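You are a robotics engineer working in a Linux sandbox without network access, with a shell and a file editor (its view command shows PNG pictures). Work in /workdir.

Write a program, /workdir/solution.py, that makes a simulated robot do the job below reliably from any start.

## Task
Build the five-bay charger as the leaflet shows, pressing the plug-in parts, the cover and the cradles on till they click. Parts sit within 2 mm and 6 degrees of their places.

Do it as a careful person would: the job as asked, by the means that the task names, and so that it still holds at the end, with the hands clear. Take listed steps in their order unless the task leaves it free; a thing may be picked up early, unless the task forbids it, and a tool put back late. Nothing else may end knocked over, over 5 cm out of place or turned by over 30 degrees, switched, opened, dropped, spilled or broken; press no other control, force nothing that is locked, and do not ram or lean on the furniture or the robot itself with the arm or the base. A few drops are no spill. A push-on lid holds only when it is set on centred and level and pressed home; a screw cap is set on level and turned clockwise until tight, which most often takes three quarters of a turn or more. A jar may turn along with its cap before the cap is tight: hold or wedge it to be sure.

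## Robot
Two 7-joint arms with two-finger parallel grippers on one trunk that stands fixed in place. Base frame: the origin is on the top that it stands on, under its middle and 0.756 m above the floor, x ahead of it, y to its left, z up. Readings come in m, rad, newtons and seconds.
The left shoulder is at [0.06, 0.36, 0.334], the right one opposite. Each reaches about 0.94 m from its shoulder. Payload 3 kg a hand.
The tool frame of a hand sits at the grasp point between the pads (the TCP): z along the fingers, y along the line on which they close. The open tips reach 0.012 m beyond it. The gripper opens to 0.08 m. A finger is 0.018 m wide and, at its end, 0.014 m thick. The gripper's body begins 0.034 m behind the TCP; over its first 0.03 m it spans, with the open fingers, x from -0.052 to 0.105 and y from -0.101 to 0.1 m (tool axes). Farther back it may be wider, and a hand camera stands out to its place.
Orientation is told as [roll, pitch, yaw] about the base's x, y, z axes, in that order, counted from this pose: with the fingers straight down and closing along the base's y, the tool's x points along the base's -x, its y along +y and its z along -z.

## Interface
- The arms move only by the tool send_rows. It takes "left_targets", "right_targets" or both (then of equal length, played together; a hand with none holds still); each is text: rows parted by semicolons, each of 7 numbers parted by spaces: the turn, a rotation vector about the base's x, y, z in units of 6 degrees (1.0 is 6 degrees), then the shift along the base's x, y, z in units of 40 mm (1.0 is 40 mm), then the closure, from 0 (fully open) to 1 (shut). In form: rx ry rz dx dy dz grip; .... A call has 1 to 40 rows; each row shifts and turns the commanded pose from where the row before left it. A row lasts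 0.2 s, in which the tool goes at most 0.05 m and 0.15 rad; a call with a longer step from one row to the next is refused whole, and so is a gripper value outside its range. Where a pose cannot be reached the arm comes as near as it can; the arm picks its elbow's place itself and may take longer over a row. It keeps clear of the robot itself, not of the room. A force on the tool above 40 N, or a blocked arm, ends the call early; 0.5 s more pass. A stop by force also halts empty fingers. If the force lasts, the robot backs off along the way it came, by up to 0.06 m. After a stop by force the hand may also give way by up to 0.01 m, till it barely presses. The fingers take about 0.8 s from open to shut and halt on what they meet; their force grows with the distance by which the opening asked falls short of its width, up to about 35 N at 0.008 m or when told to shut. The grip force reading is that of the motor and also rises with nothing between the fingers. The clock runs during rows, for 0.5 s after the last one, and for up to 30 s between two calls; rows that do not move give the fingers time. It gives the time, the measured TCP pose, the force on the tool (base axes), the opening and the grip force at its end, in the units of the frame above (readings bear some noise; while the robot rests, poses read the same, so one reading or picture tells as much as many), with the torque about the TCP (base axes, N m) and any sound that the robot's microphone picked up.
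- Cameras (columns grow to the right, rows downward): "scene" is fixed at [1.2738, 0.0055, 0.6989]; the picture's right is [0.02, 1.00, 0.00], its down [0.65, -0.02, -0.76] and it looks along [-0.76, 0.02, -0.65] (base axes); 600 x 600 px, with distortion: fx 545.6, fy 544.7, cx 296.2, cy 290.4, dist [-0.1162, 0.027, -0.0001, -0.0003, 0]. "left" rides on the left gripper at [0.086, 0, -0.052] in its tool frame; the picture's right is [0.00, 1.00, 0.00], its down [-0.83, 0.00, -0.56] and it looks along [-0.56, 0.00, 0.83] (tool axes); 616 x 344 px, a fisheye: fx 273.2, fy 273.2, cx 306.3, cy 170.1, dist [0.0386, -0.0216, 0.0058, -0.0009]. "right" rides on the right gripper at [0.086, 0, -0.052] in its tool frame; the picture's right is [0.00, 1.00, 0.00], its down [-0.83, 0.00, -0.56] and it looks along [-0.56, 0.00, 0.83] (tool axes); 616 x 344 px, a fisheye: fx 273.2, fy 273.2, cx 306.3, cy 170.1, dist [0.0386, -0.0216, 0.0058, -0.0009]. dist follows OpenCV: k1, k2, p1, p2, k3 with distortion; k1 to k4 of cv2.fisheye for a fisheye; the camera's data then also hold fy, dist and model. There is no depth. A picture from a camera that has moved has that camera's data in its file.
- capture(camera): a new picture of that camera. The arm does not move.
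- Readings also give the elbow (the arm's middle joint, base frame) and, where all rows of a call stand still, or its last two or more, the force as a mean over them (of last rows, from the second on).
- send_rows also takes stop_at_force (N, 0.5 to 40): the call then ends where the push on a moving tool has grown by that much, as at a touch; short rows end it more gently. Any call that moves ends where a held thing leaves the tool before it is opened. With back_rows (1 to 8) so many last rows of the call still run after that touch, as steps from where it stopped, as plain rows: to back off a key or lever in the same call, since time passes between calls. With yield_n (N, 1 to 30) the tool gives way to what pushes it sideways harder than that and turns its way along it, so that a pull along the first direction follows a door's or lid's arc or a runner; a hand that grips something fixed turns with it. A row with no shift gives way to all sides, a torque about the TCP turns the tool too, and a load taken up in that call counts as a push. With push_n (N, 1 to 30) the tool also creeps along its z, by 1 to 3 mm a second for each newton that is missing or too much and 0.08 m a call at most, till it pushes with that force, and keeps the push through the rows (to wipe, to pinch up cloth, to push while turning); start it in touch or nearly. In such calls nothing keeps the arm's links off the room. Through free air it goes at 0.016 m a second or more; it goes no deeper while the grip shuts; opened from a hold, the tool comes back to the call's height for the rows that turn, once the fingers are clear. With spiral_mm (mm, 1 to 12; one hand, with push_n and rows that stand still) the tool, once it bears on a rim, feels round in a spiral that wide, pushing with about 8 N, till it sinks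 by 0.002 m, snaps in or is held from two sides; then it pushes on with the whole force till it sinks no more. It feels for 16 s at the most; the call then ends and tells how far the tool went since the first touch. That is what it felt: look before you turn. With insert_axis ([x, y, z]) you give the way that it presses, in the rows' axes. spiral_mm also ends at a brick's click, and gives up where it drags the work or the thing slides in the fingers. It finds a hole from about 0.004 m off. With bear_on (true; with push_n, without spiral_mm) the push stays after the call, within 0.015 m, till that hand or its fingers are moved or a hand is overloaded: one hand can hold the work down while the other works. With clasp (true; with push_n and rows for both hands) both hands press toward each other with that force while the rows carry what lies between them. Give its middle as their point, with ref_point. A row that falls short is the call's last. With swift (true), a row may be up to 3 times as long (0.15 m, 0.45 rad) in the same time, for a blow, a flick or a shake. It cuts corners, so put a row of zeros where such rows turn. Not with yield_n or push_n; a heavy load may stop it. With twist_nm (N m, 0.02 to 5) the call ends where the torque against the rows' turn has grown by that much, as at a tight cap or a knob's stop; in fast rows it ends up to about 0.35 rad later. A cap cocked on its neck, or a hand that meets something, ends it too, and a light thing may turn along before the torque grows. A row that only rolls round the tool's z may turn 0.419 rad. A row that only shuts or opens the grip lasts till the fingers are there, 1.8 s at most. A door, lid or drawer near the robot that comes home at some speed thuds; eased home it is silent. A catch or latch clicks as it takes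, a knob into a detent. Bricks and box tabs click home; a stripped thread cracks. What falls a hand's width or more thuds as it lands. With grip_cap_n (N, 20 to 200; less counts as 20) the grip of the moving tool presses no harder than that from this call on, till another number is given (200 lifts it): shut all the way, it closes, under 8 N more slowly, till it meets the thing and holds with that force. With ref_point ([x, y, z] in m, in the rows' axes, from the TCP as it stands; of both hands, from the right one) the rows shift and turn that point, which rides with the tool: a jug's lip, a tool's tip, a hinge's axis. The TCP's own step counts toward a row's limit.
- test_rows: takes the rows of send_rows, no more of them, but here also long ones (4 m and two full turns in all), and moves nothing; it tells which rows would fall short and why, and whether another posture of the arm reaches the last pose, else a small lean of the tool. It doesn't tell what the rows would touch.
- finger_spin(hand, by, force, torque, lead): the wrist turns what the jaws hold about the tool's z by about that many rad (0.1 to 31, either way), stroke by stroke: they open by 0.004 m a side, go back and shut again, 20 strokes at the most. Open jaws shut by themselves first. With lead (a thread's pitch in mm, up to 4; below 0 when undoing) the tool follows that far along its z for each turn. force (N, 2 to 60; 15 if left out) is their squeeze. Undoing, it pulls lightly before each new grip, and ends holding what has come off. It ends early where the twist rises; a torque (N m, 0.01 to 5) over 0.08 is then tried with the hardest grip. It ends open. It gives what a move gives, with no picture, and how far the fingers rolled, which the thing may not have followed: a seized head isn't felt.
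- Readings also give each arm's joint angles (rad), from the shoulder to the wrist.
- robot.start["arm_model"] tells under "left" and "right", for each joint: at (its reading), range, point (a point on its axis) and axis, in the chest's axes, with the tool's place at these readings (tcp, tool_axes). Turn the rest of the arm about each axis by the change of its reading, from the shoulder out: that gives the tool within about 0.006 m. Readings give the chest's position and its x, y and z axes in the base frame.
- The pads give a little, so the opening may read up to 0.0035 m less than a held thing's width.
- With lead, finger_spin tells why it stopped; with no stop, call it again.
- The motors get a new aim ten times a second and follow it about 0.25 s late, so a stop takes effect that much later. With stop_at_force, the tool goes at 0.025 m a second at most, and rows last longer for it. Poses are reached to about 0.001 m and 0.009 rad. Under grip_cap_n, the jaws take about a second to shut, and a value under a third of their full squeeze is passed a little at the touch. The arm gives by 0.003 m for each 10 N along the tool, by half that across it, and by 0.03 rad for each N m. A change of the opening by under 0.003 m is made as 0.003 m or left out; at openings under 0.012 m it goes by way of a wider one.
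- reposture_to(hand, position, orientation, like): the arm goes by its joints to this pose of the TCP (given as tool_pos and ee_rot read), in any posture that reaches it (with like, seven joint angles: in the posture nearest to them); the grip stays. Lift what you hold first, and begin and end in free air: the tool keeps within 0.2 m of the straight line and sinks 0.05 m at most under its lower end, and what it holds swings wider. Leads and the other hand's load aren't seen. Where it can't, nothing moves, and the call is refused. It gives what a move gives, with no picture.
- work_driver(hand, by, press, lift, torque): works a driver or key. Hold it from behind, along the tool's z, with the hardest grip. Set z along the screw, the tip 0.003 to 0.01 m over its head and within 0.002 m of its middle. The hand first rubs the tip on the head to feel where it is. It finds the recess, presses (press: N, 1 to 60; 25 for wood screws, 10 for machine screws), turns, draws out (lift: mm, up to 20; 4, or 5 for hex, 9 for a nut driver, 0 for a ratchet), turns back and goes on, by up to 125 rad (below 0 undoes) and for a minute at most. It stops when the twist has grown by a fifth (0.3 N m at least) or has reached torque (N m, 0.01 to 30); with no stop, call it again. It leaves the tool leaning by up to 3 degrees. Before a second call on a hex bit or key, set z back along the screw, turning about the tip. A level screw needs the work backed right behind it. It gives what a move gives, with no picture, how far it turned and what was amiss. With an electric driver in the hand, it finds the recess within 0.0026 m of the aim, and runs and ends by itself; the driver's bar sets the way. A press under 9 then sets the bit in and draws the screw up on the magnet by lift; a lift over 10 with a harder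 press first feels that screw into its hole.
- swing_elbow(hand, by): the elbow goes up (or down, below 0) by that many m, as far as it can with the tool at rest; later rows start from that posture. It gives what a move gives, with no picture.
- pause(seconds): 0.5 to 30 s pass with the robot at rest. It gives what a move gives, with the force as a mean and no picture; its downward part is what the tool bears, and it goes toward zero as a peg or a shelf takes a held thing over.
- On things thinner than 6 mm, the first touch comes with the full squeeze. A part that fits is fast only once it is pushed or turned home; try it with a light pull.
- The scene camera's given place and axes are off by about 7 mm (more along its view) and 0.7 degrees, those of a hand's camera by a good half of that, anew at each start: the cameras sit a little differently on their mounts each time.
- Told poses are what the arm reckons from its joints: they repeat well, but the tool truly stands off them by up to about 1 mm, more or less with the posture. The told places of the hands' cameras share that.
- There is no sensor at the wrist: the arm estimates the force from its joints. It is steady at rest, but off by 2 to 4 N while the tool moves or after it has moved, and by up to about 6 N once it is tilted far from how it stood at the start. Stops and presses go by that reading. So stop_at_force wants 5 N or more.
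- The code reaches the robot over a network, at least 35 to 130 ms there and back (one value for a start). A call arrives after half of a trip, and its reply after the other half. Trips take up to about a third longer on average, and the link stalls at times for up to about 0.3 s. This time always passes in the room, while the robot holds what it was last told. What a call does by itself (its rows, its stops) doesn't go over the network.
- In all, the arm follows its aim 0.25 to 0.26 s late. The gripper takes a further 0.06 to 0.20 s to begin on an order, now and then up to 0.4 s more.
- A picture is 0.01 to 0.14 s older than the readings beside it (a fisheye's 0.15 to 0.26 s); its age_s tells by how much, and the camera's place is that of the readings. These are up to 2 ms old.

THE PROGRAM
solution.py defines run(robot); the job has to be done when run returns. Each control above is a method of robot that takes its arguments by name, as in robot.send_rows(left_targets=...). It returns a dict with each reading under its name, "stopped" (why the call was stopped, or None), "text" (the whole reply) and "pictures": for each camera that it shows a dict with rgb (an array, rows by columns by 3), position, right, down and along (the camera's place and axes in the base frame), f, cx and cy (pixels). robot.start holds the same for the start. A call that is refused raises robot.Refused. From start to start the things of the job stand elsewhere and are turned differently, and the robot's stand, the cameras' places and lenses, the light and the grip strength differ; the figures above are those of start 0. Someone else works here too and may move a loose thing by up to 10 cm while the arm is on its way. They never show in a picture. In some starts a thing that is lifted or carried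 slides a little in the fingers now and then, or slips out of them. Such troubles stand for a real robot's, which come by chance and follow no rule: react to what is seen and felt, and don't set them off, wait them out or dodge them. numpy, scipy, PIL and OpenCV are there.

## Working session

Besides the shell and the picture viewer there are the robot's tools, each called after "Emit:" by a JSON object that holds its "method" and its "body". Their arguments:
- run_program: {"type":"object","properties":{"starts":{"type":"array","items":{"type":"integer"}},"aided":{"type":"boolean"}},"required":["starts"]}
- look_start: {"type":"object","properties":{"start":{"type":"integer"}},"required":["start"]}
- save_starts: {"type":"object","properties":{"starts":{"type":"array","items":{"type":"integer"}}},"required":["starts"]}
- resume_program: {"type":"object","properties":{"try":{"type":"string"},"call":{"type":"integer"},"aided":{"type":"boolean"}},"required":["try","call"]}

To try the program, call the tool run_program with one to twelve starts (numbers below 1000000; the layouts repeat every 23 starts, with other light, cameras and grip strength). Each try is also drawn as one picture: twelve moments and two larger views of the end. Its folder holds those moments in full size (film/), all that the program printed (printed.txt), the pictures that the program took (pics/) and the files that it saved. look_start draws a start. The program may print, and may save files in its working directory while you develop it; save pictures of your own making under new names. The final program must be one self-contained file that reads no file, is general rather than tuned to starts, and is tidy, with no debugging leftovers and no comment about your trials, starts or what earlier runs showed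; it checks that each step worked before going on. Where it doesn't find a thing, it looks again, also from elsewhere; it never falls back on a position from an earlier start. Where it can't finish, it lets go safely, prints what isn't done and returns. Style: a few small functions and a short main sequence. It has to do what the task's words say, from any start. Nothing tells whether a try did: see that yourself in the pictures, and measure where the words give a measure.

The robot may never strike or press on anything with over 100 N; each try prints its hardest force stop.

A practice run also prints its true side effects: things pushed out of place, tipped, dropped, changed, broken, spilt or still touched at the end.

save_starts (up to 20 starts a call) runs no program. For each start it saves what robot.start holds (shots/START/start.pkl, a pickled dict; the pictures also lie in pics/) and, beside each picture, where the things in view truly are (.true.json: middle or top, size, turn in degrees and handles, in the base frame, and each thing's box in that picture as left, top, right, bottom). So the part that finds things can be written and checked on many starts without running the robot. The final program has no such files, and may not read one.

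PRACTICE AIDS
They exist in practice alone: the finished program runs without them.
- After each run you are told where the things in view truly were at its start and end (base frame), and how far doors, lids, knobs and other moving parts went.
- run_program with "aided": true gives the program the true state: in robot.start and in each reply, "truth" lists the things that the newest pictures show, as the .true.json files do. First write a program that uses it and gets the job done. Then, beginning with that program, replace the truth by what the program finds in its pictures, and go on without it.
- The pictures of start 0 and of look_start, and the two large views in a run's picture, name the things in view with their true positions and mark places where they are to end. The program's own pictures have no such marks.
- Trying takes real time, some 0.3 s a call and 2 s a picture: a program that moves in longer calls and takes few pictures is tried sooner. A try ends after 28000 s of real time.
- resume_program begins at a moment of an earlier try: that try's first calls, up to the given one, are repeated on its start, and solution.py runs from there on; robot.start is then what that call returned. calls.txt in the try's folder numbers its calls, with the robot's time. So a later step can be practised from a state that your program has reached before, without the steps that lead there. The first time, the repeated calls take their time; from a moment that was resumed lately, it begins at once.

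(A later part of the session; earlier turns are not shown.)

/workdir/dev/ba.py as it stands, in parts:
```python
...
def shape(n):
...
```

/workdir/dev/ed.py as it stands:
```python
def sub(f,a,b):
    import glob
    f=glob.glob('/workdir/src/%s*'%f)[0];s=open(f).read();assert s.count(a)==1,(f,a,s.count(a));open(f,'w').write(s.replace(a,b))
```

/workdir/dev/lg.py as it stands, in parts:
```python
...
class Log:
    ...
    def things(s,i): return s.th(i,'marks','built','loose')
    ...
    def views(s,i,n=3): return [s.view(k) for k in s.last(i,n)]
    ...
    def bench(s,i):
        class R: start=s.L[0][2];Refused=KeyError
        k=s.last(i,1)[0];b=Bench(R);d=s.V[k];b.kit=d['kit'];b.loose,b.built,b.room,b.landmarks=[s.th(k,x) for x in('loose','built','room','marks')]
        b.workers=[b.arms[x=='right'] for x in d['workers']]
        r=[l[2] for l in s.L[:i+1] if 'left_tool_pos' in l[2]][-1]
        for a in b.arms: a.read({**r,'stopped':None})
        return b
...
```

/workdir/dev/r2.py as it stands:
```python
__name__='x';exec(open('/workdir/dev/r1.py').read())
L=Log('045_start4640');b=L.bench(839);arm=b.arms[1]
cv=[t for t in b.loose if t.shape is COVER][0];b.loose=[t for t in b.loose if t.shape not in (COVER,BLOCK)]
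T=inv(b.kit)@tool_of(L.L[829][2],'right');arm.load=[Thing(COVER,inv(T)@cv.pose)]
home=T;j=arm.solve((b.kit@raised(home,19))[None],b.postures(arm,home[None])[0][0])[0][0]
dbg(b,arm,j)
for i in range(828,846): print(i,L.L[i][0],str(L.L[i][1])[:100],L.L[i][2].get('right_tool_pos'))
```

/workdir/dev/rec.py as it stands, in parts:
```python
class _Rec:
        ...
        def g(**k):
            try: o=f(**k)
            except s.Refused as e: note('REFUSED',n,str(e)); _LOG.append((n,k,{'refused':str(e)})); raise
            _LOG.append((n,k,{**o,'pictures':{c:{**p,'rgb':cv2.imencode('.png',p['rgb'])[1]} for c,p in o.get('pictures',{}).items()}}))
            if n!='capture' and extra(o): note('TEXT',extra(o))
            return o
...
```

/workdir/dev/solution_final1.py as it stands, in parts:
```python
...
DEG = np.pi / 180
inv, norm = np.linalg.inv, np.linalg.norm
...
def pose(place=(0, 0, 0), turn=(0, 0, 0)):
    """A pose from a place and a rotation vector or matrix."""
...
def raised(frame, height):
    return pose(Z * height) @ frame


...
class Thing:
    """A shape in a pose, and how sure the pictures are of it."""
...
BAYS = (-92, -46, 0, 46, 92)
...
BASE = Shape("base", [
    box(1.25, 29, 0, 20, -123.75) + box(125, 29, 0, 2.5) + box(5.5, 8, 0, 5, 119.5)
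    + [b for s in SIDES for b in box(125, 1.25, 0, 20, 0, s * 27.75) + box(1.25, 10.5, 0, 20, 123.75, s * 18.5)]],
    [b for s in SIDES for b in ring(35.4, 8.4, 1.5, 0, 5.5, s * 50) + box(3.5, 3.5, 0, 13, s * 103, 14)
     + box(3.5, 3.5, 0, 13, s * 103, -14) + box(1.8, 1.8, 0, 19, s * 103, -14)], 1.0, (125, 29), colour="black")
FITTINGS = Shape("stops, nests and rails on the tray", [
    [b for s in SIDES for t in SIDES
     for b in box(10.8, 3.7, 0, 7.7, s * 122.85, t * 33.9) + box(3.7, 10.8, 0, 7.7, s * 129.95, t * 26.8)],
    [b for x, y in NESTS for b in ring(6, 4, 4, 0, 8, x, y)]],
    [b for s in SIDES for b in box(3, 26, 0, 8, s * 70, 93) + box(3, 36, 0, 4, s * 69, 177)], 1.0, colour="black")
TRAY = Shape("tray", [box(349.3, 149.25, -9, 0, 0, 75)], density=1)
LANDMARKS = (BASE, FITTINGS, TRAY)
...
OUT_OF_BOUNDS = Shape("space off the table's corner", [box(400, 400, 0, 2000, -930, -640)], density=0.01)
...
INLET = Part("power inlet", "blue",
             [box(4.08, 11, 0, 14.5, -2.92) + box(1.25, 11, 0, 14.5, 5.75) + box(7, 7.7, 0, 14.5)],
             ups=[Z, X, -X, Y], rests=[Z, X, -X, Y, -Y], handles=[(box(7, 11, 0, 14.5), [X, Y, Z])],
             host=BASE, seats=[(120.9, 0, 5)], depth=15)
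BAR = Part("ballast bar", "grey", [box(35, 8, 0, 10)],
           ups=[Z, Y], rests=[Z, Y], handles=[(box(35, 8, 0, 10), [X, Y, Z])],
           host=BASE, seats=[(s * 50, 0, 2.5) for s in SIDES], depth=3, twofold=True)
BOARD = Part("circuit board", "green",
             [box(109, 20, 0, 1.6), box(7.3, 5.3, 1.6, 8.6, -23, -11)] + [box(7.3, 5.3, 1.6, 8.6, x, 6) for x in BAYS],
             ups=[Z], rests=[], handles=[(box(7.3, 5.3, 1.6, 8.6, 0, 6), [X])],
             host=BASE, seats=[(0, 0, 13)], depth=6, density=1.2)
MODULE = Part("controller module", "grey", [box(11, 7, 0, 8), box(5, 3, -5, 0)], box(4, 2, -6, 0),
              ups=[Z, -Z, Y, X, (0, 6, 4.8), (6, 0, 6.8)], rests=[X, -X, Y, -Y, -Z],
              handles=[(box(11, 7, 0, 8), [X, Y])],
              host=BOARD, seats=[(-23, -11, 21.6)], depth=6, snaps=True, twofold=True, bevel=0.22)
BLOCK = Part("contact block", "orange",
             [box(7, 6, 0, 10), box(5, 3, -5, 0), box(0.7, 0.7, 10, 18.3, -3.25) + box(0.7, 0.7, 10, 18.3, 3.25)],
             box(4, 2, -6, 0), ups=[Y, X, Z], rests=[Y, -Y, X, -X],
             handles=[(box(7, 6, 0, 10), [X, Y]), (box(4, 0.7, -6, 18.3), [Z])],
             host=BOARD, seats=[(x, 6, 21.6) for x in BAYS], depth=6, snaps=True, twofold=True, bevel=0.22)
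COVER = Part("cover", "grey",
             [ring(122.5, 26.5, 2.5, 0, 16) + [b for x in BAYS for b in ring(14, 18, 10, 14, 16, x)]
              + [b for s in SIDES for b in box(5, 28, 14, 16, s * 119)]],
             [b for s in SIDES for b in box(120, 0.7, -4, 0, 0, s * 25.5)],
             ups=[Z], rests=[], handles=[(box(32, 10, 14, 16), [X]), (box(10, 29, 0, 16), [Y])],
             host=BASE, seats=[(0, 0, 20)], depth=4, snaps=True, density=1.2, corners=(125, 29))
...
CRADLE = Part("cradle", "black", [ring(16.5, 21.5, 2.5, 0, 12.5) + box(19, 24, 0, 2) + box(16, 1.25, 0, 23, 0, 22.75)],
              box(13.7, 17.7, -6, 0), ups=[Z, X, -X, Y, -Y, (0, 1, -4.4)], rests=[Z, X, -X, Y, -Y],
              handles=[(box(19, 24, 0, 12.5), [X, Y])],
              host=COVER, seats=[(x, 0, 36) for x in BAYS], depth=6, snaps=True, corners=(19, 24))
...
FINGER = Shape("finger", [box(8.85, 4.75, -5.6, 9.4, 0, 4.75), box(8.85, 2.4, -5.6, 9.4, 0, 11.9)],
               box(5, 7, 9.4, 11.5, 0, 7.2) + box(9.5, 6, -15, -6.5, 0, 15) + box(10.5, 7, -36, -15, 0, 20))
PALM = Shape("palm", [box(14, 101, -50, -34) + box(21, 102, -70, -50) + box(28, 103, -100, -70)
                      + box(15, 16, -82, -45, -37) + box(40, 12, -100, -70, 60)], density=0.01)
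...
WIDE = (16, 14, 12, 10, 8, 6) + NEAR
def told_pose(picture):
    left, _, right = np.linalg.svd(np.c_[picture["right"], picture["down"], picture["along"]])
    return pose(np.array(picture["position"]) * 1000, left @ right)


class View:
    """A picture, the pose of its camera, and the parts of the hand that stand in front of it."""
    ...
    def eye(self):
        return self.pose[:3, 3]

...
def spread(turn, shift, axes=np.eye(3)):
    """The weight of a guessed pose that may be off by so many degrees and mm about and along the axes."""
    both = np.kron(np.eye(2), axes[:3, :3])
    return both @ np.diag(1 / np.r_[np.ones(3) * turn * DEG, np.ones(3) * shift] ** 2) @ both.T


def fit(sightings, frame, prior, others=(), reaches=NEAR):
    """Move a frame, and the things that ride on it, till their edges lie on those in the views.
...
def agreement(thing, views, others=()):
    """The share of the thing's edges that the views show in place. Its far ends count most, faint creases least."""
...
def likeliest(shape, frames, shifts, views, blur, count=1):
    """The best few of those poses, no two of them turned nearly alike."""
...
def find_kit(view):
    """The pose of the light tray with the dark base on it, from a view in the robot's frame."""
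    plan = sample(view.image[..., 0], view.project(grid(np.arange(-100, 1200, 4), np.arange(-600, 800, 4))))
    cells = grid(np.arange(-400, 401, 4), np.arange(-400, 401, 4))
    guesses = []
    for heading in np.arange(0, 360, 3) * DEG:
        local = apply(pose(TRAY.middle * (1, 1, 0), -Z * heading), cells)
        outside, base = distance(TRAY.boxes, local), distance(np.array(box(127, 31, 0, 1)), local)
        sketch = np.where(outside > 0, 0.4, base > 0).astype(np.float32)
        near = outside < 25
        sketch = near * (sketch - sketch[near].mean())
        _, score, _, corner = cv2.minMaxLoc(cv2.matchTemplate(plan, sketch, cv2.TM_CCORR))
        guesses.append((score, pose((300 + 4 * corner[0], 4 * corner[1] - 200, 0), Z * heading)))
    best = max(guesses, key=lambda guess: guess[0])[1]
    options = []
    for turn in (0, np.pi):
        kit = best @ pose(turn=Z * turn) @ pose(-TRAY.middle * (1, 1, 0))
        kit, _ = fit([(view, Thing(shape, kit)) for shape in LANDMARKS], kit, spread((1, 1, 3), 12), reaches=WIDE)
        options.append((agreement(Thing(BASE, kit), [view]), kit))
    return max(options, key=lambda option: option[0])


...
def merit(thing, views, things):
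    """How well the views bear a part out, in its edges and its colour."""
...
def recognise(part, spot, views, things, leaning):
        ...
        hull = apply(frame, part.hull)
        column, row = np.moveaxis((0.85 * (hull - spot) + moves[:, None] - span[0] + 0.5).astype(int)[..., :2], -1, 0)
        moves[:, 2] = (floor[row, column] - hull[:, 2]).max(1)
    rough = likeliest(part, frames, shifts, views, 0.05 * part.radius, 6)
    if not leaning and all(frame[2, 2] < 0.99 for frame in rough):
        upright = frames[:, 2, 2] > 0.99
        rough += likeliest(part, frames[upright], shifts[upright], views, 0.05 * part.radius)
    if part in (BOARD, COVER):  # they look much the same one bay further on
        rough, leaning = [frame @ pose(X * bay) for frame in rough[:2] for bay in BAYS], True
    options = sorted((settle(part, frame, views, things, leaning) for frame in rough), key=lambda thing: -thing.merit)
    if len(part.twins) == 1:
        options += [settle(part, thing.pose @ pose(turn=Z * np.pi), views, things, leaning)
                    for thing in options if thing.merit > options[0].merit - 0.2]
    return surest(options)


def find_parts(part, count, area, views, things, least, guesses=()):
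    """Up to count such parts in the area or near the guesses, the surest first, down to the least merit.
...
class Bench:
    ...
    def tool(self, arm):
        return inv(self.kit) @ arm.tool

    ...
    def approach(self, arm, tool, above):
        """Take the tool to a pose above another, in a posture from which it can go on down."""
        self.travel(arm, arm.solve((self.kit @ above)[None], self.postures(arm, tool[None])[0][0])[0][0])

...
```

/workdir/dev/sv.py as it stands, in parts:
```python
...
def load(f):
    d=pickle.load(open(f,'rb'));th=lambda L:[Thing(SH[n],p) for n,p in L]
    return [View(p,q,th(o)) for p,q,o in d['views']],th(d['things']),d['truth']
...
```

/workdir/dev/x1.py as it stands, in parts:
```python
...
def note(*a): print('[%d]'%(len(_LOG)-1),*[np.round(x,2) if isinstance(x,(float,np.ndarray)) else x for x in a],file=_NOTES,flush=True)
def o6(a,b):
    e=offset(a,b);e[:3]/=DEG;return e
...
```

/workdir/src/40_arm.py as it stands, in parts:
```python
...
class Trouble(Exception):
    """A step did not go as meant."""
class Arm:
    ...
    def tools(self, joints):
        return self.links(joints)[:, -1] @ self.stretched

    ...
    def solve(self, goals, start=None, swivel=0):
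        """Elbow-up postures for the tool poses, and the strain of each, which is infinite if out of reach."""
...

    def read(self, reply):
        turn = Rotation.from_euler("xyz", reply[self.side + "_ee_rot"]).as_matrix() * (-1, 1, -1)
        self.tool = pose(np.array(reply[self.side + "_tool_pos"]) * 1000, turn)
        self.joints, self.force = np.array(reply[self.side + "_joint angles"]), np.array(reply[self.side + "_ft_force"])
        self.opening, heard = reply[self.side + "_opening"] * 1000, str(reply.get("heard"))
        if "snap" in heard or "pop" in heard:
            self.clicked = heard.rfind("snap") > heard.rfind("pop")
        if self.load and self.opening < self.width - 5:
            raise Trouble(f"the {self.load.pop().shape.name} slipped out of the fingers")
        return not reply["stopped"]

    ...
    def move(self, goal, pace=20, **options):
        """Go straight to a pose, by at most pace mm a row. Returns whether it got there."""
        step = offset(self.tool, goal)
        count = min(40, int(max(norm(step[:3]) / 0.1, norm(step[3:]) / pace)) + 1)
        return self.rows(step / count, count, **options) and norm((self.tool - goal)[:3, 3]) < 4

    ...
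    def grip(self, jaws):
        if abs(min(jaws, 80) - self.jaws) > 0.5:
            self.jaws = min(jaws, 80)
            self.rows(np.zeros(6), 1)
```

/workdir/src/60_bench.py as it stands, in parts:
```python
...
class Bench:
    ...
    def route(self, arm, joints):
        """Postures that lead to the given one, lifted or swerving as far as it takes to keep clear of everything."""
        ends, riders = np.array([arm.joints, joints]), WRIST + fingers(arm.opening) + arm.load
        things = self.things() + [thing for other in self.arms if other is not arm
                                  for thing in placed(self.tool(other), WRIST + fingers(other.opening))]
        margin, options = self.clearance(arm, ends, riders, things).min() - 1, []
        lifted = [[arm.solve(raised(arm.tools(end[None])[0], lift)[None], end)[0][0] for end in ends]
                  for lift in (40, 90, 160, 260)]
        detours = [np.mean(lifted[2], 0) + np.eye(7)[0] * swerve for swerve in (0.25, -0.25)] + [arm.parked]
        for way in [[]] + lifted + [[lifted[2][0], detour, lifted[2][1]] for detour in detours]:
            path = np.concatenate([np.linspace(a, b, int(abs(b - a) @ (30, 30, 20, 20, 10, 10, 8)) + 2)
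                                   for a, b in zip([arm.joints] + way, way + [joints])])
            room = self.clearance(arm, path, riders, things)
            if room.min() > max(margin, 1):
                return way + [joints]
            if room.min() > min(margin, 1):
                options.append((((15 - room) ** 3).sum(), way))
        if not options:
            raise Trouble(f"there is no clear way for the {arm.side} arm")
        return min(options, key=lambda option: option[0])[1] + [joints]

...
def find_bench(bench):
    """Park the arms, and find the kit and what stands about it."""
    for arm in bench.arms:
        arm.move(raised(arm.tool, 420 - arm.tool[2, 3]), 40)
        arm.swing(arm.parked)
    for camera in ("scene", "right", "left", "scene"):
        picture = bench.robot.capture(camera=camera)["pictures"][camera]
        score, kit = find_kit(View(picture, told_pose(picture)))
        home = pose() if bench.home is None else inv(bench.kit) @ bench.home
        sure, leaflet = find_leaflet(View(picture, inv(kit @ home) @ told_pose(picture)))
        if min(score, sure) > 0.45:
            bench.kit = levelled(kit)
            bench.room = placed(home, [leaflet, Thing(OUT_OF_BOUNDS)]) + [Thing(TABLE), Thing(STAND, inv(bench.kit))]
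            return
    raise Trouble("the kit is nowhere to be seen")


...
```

View /workdir/v/a.png

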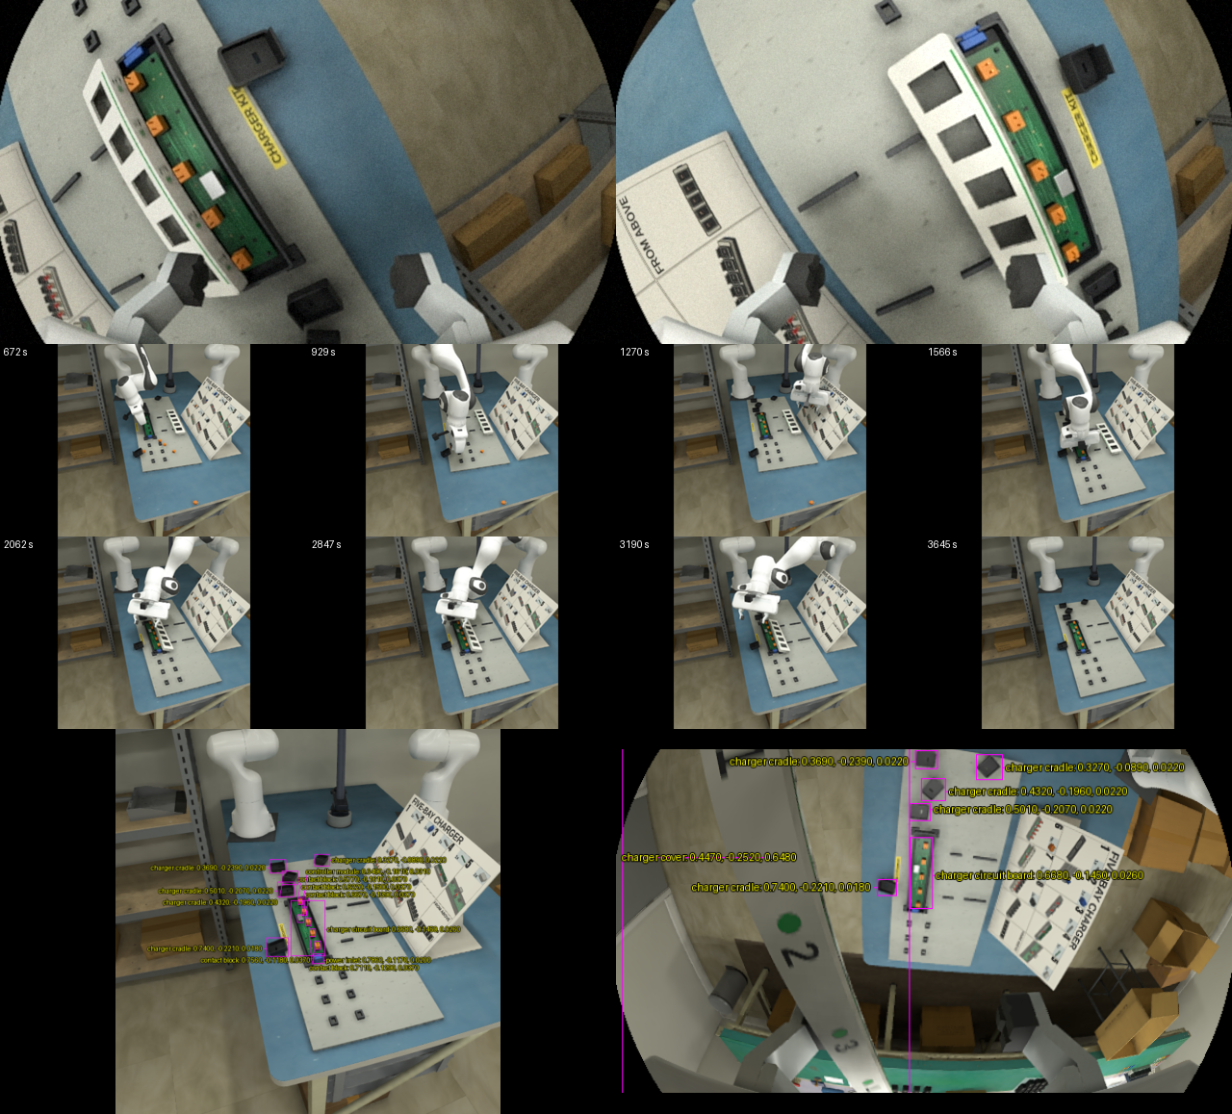

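```bash
cd /workdir
for d in runs/0{16,22,27,28,35,36,37,42,45}_*; do [ -f $d/notes.txt ] && echo "$(basename $d) picks $(grep -c gripped $d/notes.txt) : $(grep -B1 'TROUBLE.*slipped' $d/notes.txt | grep -v '^--' | sed -E 's/.*TROUBLE the (.*) slipped.*/\1;/; s/.*stop(ped)? ?(at row )?([0-9]+).*left the tool.*/row\3/; s/.*left the tool.*/swing/' | cut -c1-20 | tr '\n' ' ')"; done | grep ';'; ls -d runs/0{16,22,27,28,35,36,37,42,45}_* | wc -l; cat dev/x1.py dev/rec.py dev/build.sh; df -h /workdir | tail -1
```

```text
016_start15 picks 29 : swing circuit board; swing contact block; swing contact block; swing cover; swing cradle; 
016_start5 picks 27 : swing contact block; 
027_start56 picks 25 : swing contact block; swing contact block; swing contact block; 
027_start67 picks 25 : swing circuit board; swing cradle; 
027_start68 picks 26 : swing ballast bar; swing cradle; 
028_start69 picks 23 : swing power inlet; 
028_start71 picks 26 : swing contact block; swing contact block; swing contact block; swing cradle; 
028_start75 picks 29 : swing contact block; 
042_start106 picks 25 : [387] TEXT ['stopped contact block; 
042_start116 picks 27 : swing ballast bar; swing contact block; 
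045_start4640 picks 19 : swing contact block; 
045_start4663 picks 25 : swing cover; swing cover; 
47

np.set_printoptions(suppress=True,linewidth=250,precision=2)
import pickle,time
_NOTES=open('notes.txt','w');_LOG=[]
def note(*a): print('[%d]'%(len(_LOG)-1),*[np.round(x,2) if isinstance(x,(float,np.ndarray)) else x for x in a],file=_NOTES,flush=True)
def o6(a,b):
    e=offset(a,b);e[:3]/=DEG;return e
def kit_truth(T):
    b=[t for t in T if 'board' in t['name']][0];return pose(np.array(b['centre'])*1000,Z*b['yaw']*DEG)@pose((0,-93,-12.3))
def extra(r): return [l for l in r['text'].split('\n') if not l.startswith(('left_','right_','chest','clock','left joints','right joints','hardest press','stops so far'))]
def truth_gap(bench,thing):
    T=[t for t in _LOG[-1][2].get('truth',[]) if thing.shape.name.split()[-1] in t['name']]
    if not T: return ''
    d,t=min([(apply(inv(bench.kit),np.array(t['centre'])*1000)-thing.middle,t) for t in T],key=lambda o:norm(o[0]))
    dt=t['tilt']-np.arccos(np.clip(thing.pose[2,2],-1,1))/DEG
    return ('!!T' if norm(d)>2 or abs(dt)>3 else 'T')+str(d.round(1))+' %.0f'%dt
_HOME=[np.eye(4)]

class _Rec:
    def __init__(s,r): s._r=r; s.start=r.start; s.Refused=r.Refused; _LOG.append(('start',{},r.start))
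    def __getattr__(s,n):
        f=getattr(s._r,n)
        def g(**k):
            try: o=f(**k)
            except s.Refused as e: note('REFUSED',n,str(e)); _LOG.append((n,k,{'refused':str(e)})); raise
            _LOG.append((n,k,{**o,'pictures':{c:{**p,'rgb':cv2.imencode('.png',p['rgb'])[1]} for c,p in o.get('pictures',{}).items()}}))
            if n!='capture' and extra(o): note('TEXT',extra(o))
            return o
        return g
_VIEWS={}
_snap=Bench.snap
def _snap2(b,arm):
    v=_snap(b,arm);f=lambda L:[(t.shape.name,t.pose) for t in L]
    _VIEWS[len(_LOG)-1]=dict(pose=v.pose,side=arm.side,mount=arm.mount,opening=arm.opening,kit=b.kit,tool=arm.tool,load=f(arm.load),loose=f(b.loose),built=f(b.built),room=f(b.room),marks=f(b.landmarks),workers=[a.side for a in b.workers]);return v
Bench.snap=_snap2
_run=run
def run(robot):
    r=_Rec(robot);t=time.time()
    try: _run(r)
    finally: note('time',time.time()-t,time.process_time());pickle.dump((_LOG,_VIEWS),open('log.pkl','wb'))
#!/bin/bash
# build.sh [extra files]: solution.py = src + extras
cd /workdir; cat src/*.py "$@" > solution.py; python3 -m py_compile solution.py && wc -l solution.py
/dev/vda        252G   16G   66G  19% /
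```

```bash
cd /workdir && export OMP_NUM_THREADS=1 OPENBLAS_NUM_THREADS=1; cat > dev/l1.py <<'E'
exec(open('/workdir/dev/lg.py').read())
L=Log('045_start4663');out=[]
for i in (1044,1111,1154,1307,1545,1571,1727,1987):
    vs=L.views(i);b=L.bench(i);out.append((i,[(v.picture,v.pose,[(t.shape.name,t.pose) for t in v.own]) for v in vs],[(t.shape.name,t.pose) for t in b.things()+b.room[:1] if t.shape is not COVER]))
pickle.dump(out,open('/tmp/lean.pkl','wb'))
E
python3 dev/l1.py; cat > dev/l2.py <<'E'
exec(open('/workdir/dev/lg.py').read())
SH.update(finger=FINGER,palm=PALM)
_r=recognise;_c=cues
def cues(*a):
    c=_c(*a);print(' cue',c.max().round(2));return c
def recognise(part,spot,views,things,leaning):
    t=time.time();r=_r(part,spot,views,things,leaning)
    if len(sys.argv)>1: print('  ',spot,leaning,round(r.merit,2),o6(I,r.pose@pose(part.middle)),round(time.time()-t,1))
    return r
for i,vs,th in pickle.load(open('/tmp/lean.pkl','rb'))[:int(sys.argv[1]) if len(sys.argv)>1 else 99]:
    vs=[View(p,f,[Thing(SH[n],q) for n,q in o]) for p,f,o in vs];th=[Thing(SH[n],f) for n,f in th]
    t=time.time();y=176 if i==1044 else 2 if i<1400 else 48
    f=find_parts(COVER,1,np.array([(-130,130),(y-130,y+130)]),vs,th,.2);print(i,[(round(x.merit,2),o6(I,x.pose@pose(COVER.middle))) for x in f],round(time.time()-t,1))
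E
python3 dev/l2.py 2
```

```text
 cue 0.18
   [  8. 176.   1.] False 0.57 [ -0.37  -0.31  -0.26   2.03 175.75  14.31] 1.6
   [-130.  180.    1.] False 0.57 [ -0.3   -0.27  -0.27   2.03 175.82  14.46] 1.3
   [130. 210.   1.] False 0.45 [  0.26  -0.39  -0.25  48.09 175.74  14.88] 1.2
   [ 98. 124.   1.] False 0.58 [ -0.35  -0.17  -0.3    2.02 175.8   14.42] 1.4
   [-130.   64.    1.] False 0.18 [   1.22    2.53 -151.54   -6.91   92.13   43.21] 1.6
   [-42. 100.   1.] False 0.15 [ -1.11  -0.72  -0.28  48.86 118.4   29.23] 1.7
   [40. 54.  1.] False 0.13 [ -1.62  -0.15  -1.23  59.84 118.75  29.74] 1.8
   [-58. 238.  -8.] False 0.56 [ -0.08  -0.08  -0.28   2.   176.02  14.86] 1.4
   [ 50. 256.  -8.] False 0.54 [  1.04   0.27  -0.39   1.97 176.34  14.83] 1.4
1044 [(np.float64(0.57), array([ -0.37,  -0.31,  -0.26,   2.03, 175.75,  14.31]))] 13.6
 cue 0.14
   [-22.  56.   1.] False 0.31 [-2.97  1.6  -1.59  6.11 48.13 19.98] 1.7
   [-112.   64.    1.] False 0.32 [-2.92  1.68 -1.55  6.08 48.27 19.96] 1.4
   [96. 58.  1.] False 0.32 [-1.48  1.78 -1.72  6.09 47.85 20.93] 1.3
   [ 28. 132.   1.] False 0.17 [  2.91   0.   -80.72  36.29 136.24  17.91] 1.6
   [  0. -54.   1.] False 0.22 [  3.86   2.58   0.92 -40.48   1.21  27.89] 1.6
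   [-92. -54.   1.] False 0.26 [ -1.05  -0.26   3.91 -21.77  -0.41  22.4 ] 1.6
   [ 92. -54.   1.] False 0.16 [  1.71   1.36  -0.09 -43.9   -7.18  23.76] 1.3
1111 [(np.float64(0.32), array([-1.48,  1.78, -1.72,  6.09, 47.85, 20.93]))] 10.8
```

```bash
cd /workdir && export OMP_NUM_THREADS=1 OPENBLAS_NUM_THREADS=1; cat dev/ed.py; python3 - <<'E'
exec(open('/workdir/dev/ed.py').read())
sub('55','''        rough, leaning = [frame @ pose(X * bay) for frame in rough[:2] for bay in BAYS], True
''','''        rough = rough[:2] + [rocked(part, frame, views) for frame in rough[:2]]
        rough, leaning = [frame @ pose(X * bay) for frame in rough for bay in BAYS], True
''')
sub('55','''def recognise(''','''def rocked(part, frame, views):
    """The likeliest pose near a level one, for a long part that may rest on something with a side or an end."""
    turns = np.array(list(itertools.product(range(-48, 49, 8), range(-9, 10, 3), (-2, 0, 2)))) * DEG
    frames = np.array([frame @ pose(part.middle, turn * (0, 1, 1)) @ pose(turn=turn * X) for turn in turns])
    shifts = np.array(list(itertools.product((-5, 0, 5), range(-12, 13, 4), range(-20, 13, 4)))) @ frame[:3, :3].T
    return likeliest(part, frames @ pose(-part.middle), shifts, views, 2.5)[0]


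def recognise(''')
E
python3 dev/l2.py 2 | tail -9;  python3 dev/l2.py | grep -v cue
```

```text
def sub(f,a,b):
    import glob
    f=glob.glob('/workdir/src/%s*'%f)[0];s=open(f).read();assert s.count(a)==1,(f,a,s.count(a));open(f,'w').write(s.replace(a,b))
 cue 0.14
   [-22.  56.   1.] False 0.47 [-23.94  -0.37  -0.01   6.16  43.76  19.93] 2.7
   [-112.   64.    1.] False 0.48 [-24.57  -0.41  -0.02   6.16  43.64  19.95] 2.5
   [96. 58.  1.] False 0.47 [-23.77  -0.38  -0.01   6.15  43.8   19.89] 2.2
   [ 28. 132.   1.] False 0.18 [-1.24  2.97 85.31 22.91 47.3  47.11] 2.6
   [  0. -54.   1.] False 0.22 [  3.86   2.58   0.92 -40.48   1.21  27.89] 2.6
   [-92. -54.   1.] False 0.26 [ -1.05  -0.26   3.91 -21.77  -0.41  22.4 ] 2.3
   [ 92. -54.   1.] False 0.16 [  1.71   1.36  -0.09 -43.9   -7.18  23.76] 2.0
1111 [(np.float64(0.48), array([-24.57,  -0.41,  -0.02,   6.16,  43.64,  19.95]))] 17.1
1044 [(np.float64(0.57), array([ -0.37,  -0.31,  -0.26,   2.03, 175.75,  14.31]))] 21.9
1111 [(np.float64(0.48), array([-24.57,  -0.41,  -0.02,   6.16,  43.64,  19.95]))] 16.3
1154 [(np.float64(0.5), array([-25.28,  -0.26,  -0.06,   5.99,  43.73,  19.9 ]))] 15.7
1307 [(np.float64(0.51), array([-25.26,  -0.22,  -0.09,   6.24,  43.76,  20.13]))] 16.8
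1545 [(np.float64(0.56), array([-25.67,   0.06,   0.06,   6.1 ,  43.84,  19.81]))] 18.7
1571 [(np.float64(0.43), array([-24.76,   0.26,  -0.19,  10.9 ,  45.97,  20.21]))] 22.3
1727 [(np.float64(0.52), array([-26.44,   0.08,   0.01,  10.75,  45.52,  20.12]))] 20.9
1987 [(np.float64(0.55), array([-25.85,   0.15,  -0.79,  16.57,  44.55,  19.97]))] 18.0
```

```bash
cd /workdir && export OMP_NUM_THREADS=1 OPENBLAS_NUM_THREADS=1; cat > dev/k2.py <<'E'
exec(open('/workdir/dev/lg.py').read())
import json
fs=sorted(f for f in glob.glob('/workdir/runs/0[234]*/pics/*_scene.json') if '/000_' not in f)
R=[]
for f in fs[int(sys.argv[1])::2]:
    p=json.load(open(f));p['rgb']=cv2.imread(f[:-4]+'png')[...,::-1];v=View(p,told_pose(p));s,k=find_kit(v)
    k2=k@pose(TRAY.middle*(1,1,0))@pose(turn=Z*np.pi)@pose(-TRAY.middle*(1,1,0));k2,_=fit([(v, Thing(shape, k2)) for shape in LANDMARKS], k2, spread((1, 1, 3), 12), reaches=WIDE)
    if k[0,0]<0: k,k2=k2,k;print('flipped',f)
    R.append([s]+[g(Thing(x,kk),[v],[]) for kk in (k,k2) for g in (agreement,merit) for x in LANDMARKS[:2]])
R=np.array(R);print(len(R));print(R.min(0),np.median(R,0),R.max(0),sep='\n');print('mean merit right min',R[:,3:5].mean(1).min(),'wrong max',R[:,7:9].mean(1).max(),'agree',R[:,1:3].mean(1).min(),R[:,5:7].mean(1).max())
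E
(python3 dev/k2.py 0 > /tmp/a1 & python3 dev/k2.py 1 >/tmp/a2; wait); cat /tmp/a1 /tmp/a2; grep -n "def calibrate" -A28 src/60_bench.py | tail -14
```

```text
flipped /workdir/runs/045_start4709/pics/105_scene.json
48
[0.43 0.43 0.77 0.43 0.64 0.18 0.22 0.08 0.1 ]
[0.7  0.7  0.83 0.7  0.82 0.35 0.27 0.16 0.13]
[0.76 0.76 0.87 0.76 0.87 0.45 0.43 0.21 0.19]
mean merit right min 0.6179907762061106 wrong max 0.1765393023687239 agree 0.6264662472953577 0.39592206123027784
flipped /workdir/runs/035_start2340/pics/451_scene.json
flipped /workdir/runs/045_start4709/pics/181_scene.json
47
[0.43 0.41 0.78 0.41 0.48 0.11 0.15 0.05 0.06]
[0.7  0.7  0.83 0.68 0.81 0.33 0.26 0.15 0.13]
[0.77 0.77 0.86 0.76 0.85 0.45 0.37 0.2  0.29]
mean merit right min 0.5009105654090861 wrong max 0.20869157676788055 agree 0.620707465135083 0.37353040292409406
180-        while trials[-1][2] > 1 and len(trials) < 4:
181-            trials.append(find_mount(views, tools, trials[-1][1]))
182-        mount, kit, misfit = min(trials, key=lambda trial: trial[2])
183-        note("cal", arm.side, misfit, offset(MOUNT, mount), offset(bench.kit, kit))
184-        if misfit < 2:
185-            arm.mount, bench.kit = mount, bench.kit if bench.workers else kit
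186-            bench.workers.append(arm)
187-    if not bench.workers:
188-        raise Trouble("neither hand's camera finds the base")
189-
190-
191-def survey(bench, height, mirages=()):
192-    """Find the parts that are not built in yet, passing over the mirages; first the kit, unless it is where it was."""
193-    if not bench.workers or agreement(bench.landmarks[1], bench.views((150, 0, 0), 200), bench.things()) < 0.3:
```

```bash
cd /workdir && export OMP_NUM_THREADS=1 OPENBLAS_NUM_THREADS=1; grep -n "def route" -A24 src/60_bench.py | grep note; python3 - <<'E'
exec(open('/workdir/dev/ed.py').read())
sub('50','''        options.append((agreement(Thing(BASE, kit), [view]), kit))
''','''        options.append((np.mean([merit(Thing(shape, kit), [view], []) for shape in (BASE, FITTINGS)]), kit))
''')
sub('60','if min(score, sure) > 0.45:','if score > 0.35 and sure > 0.45:')
sub('60','''        lifted = [[arm.solve(raised(arm.tools(end[None])[0], lift)[None], end)[0][0] for end in ends]
                  for lift in (40, 90, 160, 260)]
        detours = [np.mean(lifted[2], 0) + np.eye(7)[0] * swerve for swerve in (0.25, -0.25)] + [arm.parked]
        for way in [[]] + lifted + [[lifted[2][0], detour, lifted[2][1]] for detour in detours]:
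            path =''','''        lifted = [[arm.lifted(end, lift) for end in ends] for lift in (40, 90, 160, 260)]
        detours = [np.mean(lifted[2], 0) + np.eye(7)[0] * swerve for swerve in (0.25, -0.25)] + [arm.parked]
        plain = [[]] + lifted + [[lifted[2][0], detour, lifted[2][1]] for detour in detours]
        detours += [arm.lifted(ends.mean(0), lift) for lift in (150, 300)]
        winding = [[up, detour, down] for (up, _), (_, down), detour in itertools.product(lifted, lifted, detours)]
        for n, way in enumerate(plain + winding):
            if options and n == len(plain):
                break
            path =''')
sub('40','''    def read(self, reply):''','''    def lifted(self, joints, height):
        return self.solve(raised(self.tools(joints[None]), height), joints)[0][0]

    def read(self, reply):''')
E
cat >> dev/r2.py <<'E'
t=time.time();w=b.route(arm,j);print(np.array(w),time.time()-t,(inv(b.kit)@arm.tools(np.array(w)))[:,:3,3])
E
python3 dev/r2.py | tail -8; sed -n '/def route/,/def travel/p' src/60_bench.py
```

```text
845 reposture_to {'hand': 'right', 'position': [0.7150722475017453, -0.23923811125896874, 0.3700925479867185], 'orien [0.7149, -0.2393, 0.3694]
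[[-0.31  0.51  0.41  2.14 -0.25  0.01 -3.27]
 [ 0.46  0.1   0.3   2.39 -0.96  0.4  -2.07]
 [ 0.98  0.28 -0.07  2.53 -2.13  0.65 -0.35]
 [ 0.98  0.41 -0.05  2.48 -2.19  0.7  -0.25]] 0.21024560928344727 [[ 174.93 -124.72  148.48]
 [ -26.14  203.26  201.11]
 [-105.45  175.87   74.77]
 [-105.45  175.87   34.77]]
    def route(self, arm, joints):
        """Postures that lead to the given one, lifted or swerving as far as it takes to keep clear of everything."""
        ends, riders = np.array([arm.joints, joints]), WRIST + fingers(arm.opening) + arm.load
        things = self.things() + [thing for other in self.arms if other is not arm
                                  for thing in placed(self.tool(other), WRIST + fingers(other.opening))]
        margin, options = self.clearance(arm, ends, riders, things).min() - 1, []
        lifted = [[arm.lifted(end, lift) for end in ends] for lift in (40, 90, 160, 260)]
        detours = [np.mean(lifted[2], 0) + np.eye(7)[0] * swerve for swerve in (0.25, -0.25)] + [arm.parked]
        plain = [[]] + lifted + [[lifted[2][0], detour, lifted[2][1]] for detour in detours]
        detours += [arm.lifted(ends.mean(0), lift) for lift in (150, 300)]
        winding = [[up, detour, down] for (up, _), (_, down), detour in itertools.product(lifted, lifted, detours)]
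        for n, way in enumerate(plain + winding):
            if options and n == len(plain):
                break
            path = np.concatenate([np.linspace(a, b, int(abs(b - a) @ (30, 30, 20, 20, 10, 10, 8)) + 2)
                                   for a, b in zip([arm.joints] + way, way + [joints])])
            room = self.clearance(arm, path, riders, things)
            if room.min() > max(margin, 1):
                return way + [joints]
            if room.min() > min(margin, 1):
                options.append((((15 - room) ** 3).sum(), way))
        if not options:
            raise Trouble(f"there is no clear way for the {arm.side} arm")
        return min(options, key=lambda option: option[0])[1] + [joints]

    def travel(self, arm, joints):
```

```bash
cd /workdir
cat > dev/drop.py <<'E'

_line_up=line_up;_RNG=[];_P={INLET:.4,BAR:.3,BOARD:.6,MODULE:.4,BLOCK:.25,COVER:.65,CRADLE:.3};_N=collections.Counter()
def line_up(bench,arm,goal,host,slacks):
    if not _RNG: _RNG.append(np.random.default_rng(int(abs(np.sum(bench.robot.start['left_tool_pos']))*1e4)))
    part,r=arm.load[0].shape,_RNG[0];key=len(bench.built)
    if len(slacks)>2 and _N[key]<2 and r.random()<_P[part]:
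        _N[key]+=1;home=goal@inv(arm.load[0].pose)
        bench.approach(arm,home,raised(home,part.depth+15));arm.move(raised(arm.tool,r.uniform(20,40)))
        d=np.array([r.uniform(-30,30),r.uniform(-15,60 if part.radius>100 else 35),0]);note('DROP',part.name,d)
        arm.move(bench.kit@pose(d)@bench.tool(arm),stop_at_force=8)
        arm.grip(min(80,arm.width+15));arm.move(raised(arm.tool,30));arm.grip(0)
    return _line_up(bench,arm,goal,host,slacks)
_locate=locate;_LOST=[0]
def locate(bench,part,near,setbacks):
    if _LOST[0]>1: raise Trouble('test cut short')
    try: return _locate(bench,part,near,setbacks)
    except Trouble: _LOST[0]+=1;raise
E
bash dev/build.sh dev/x1.py dev/drop.py dev/rec.py
```

```text
1667 solution.py
```

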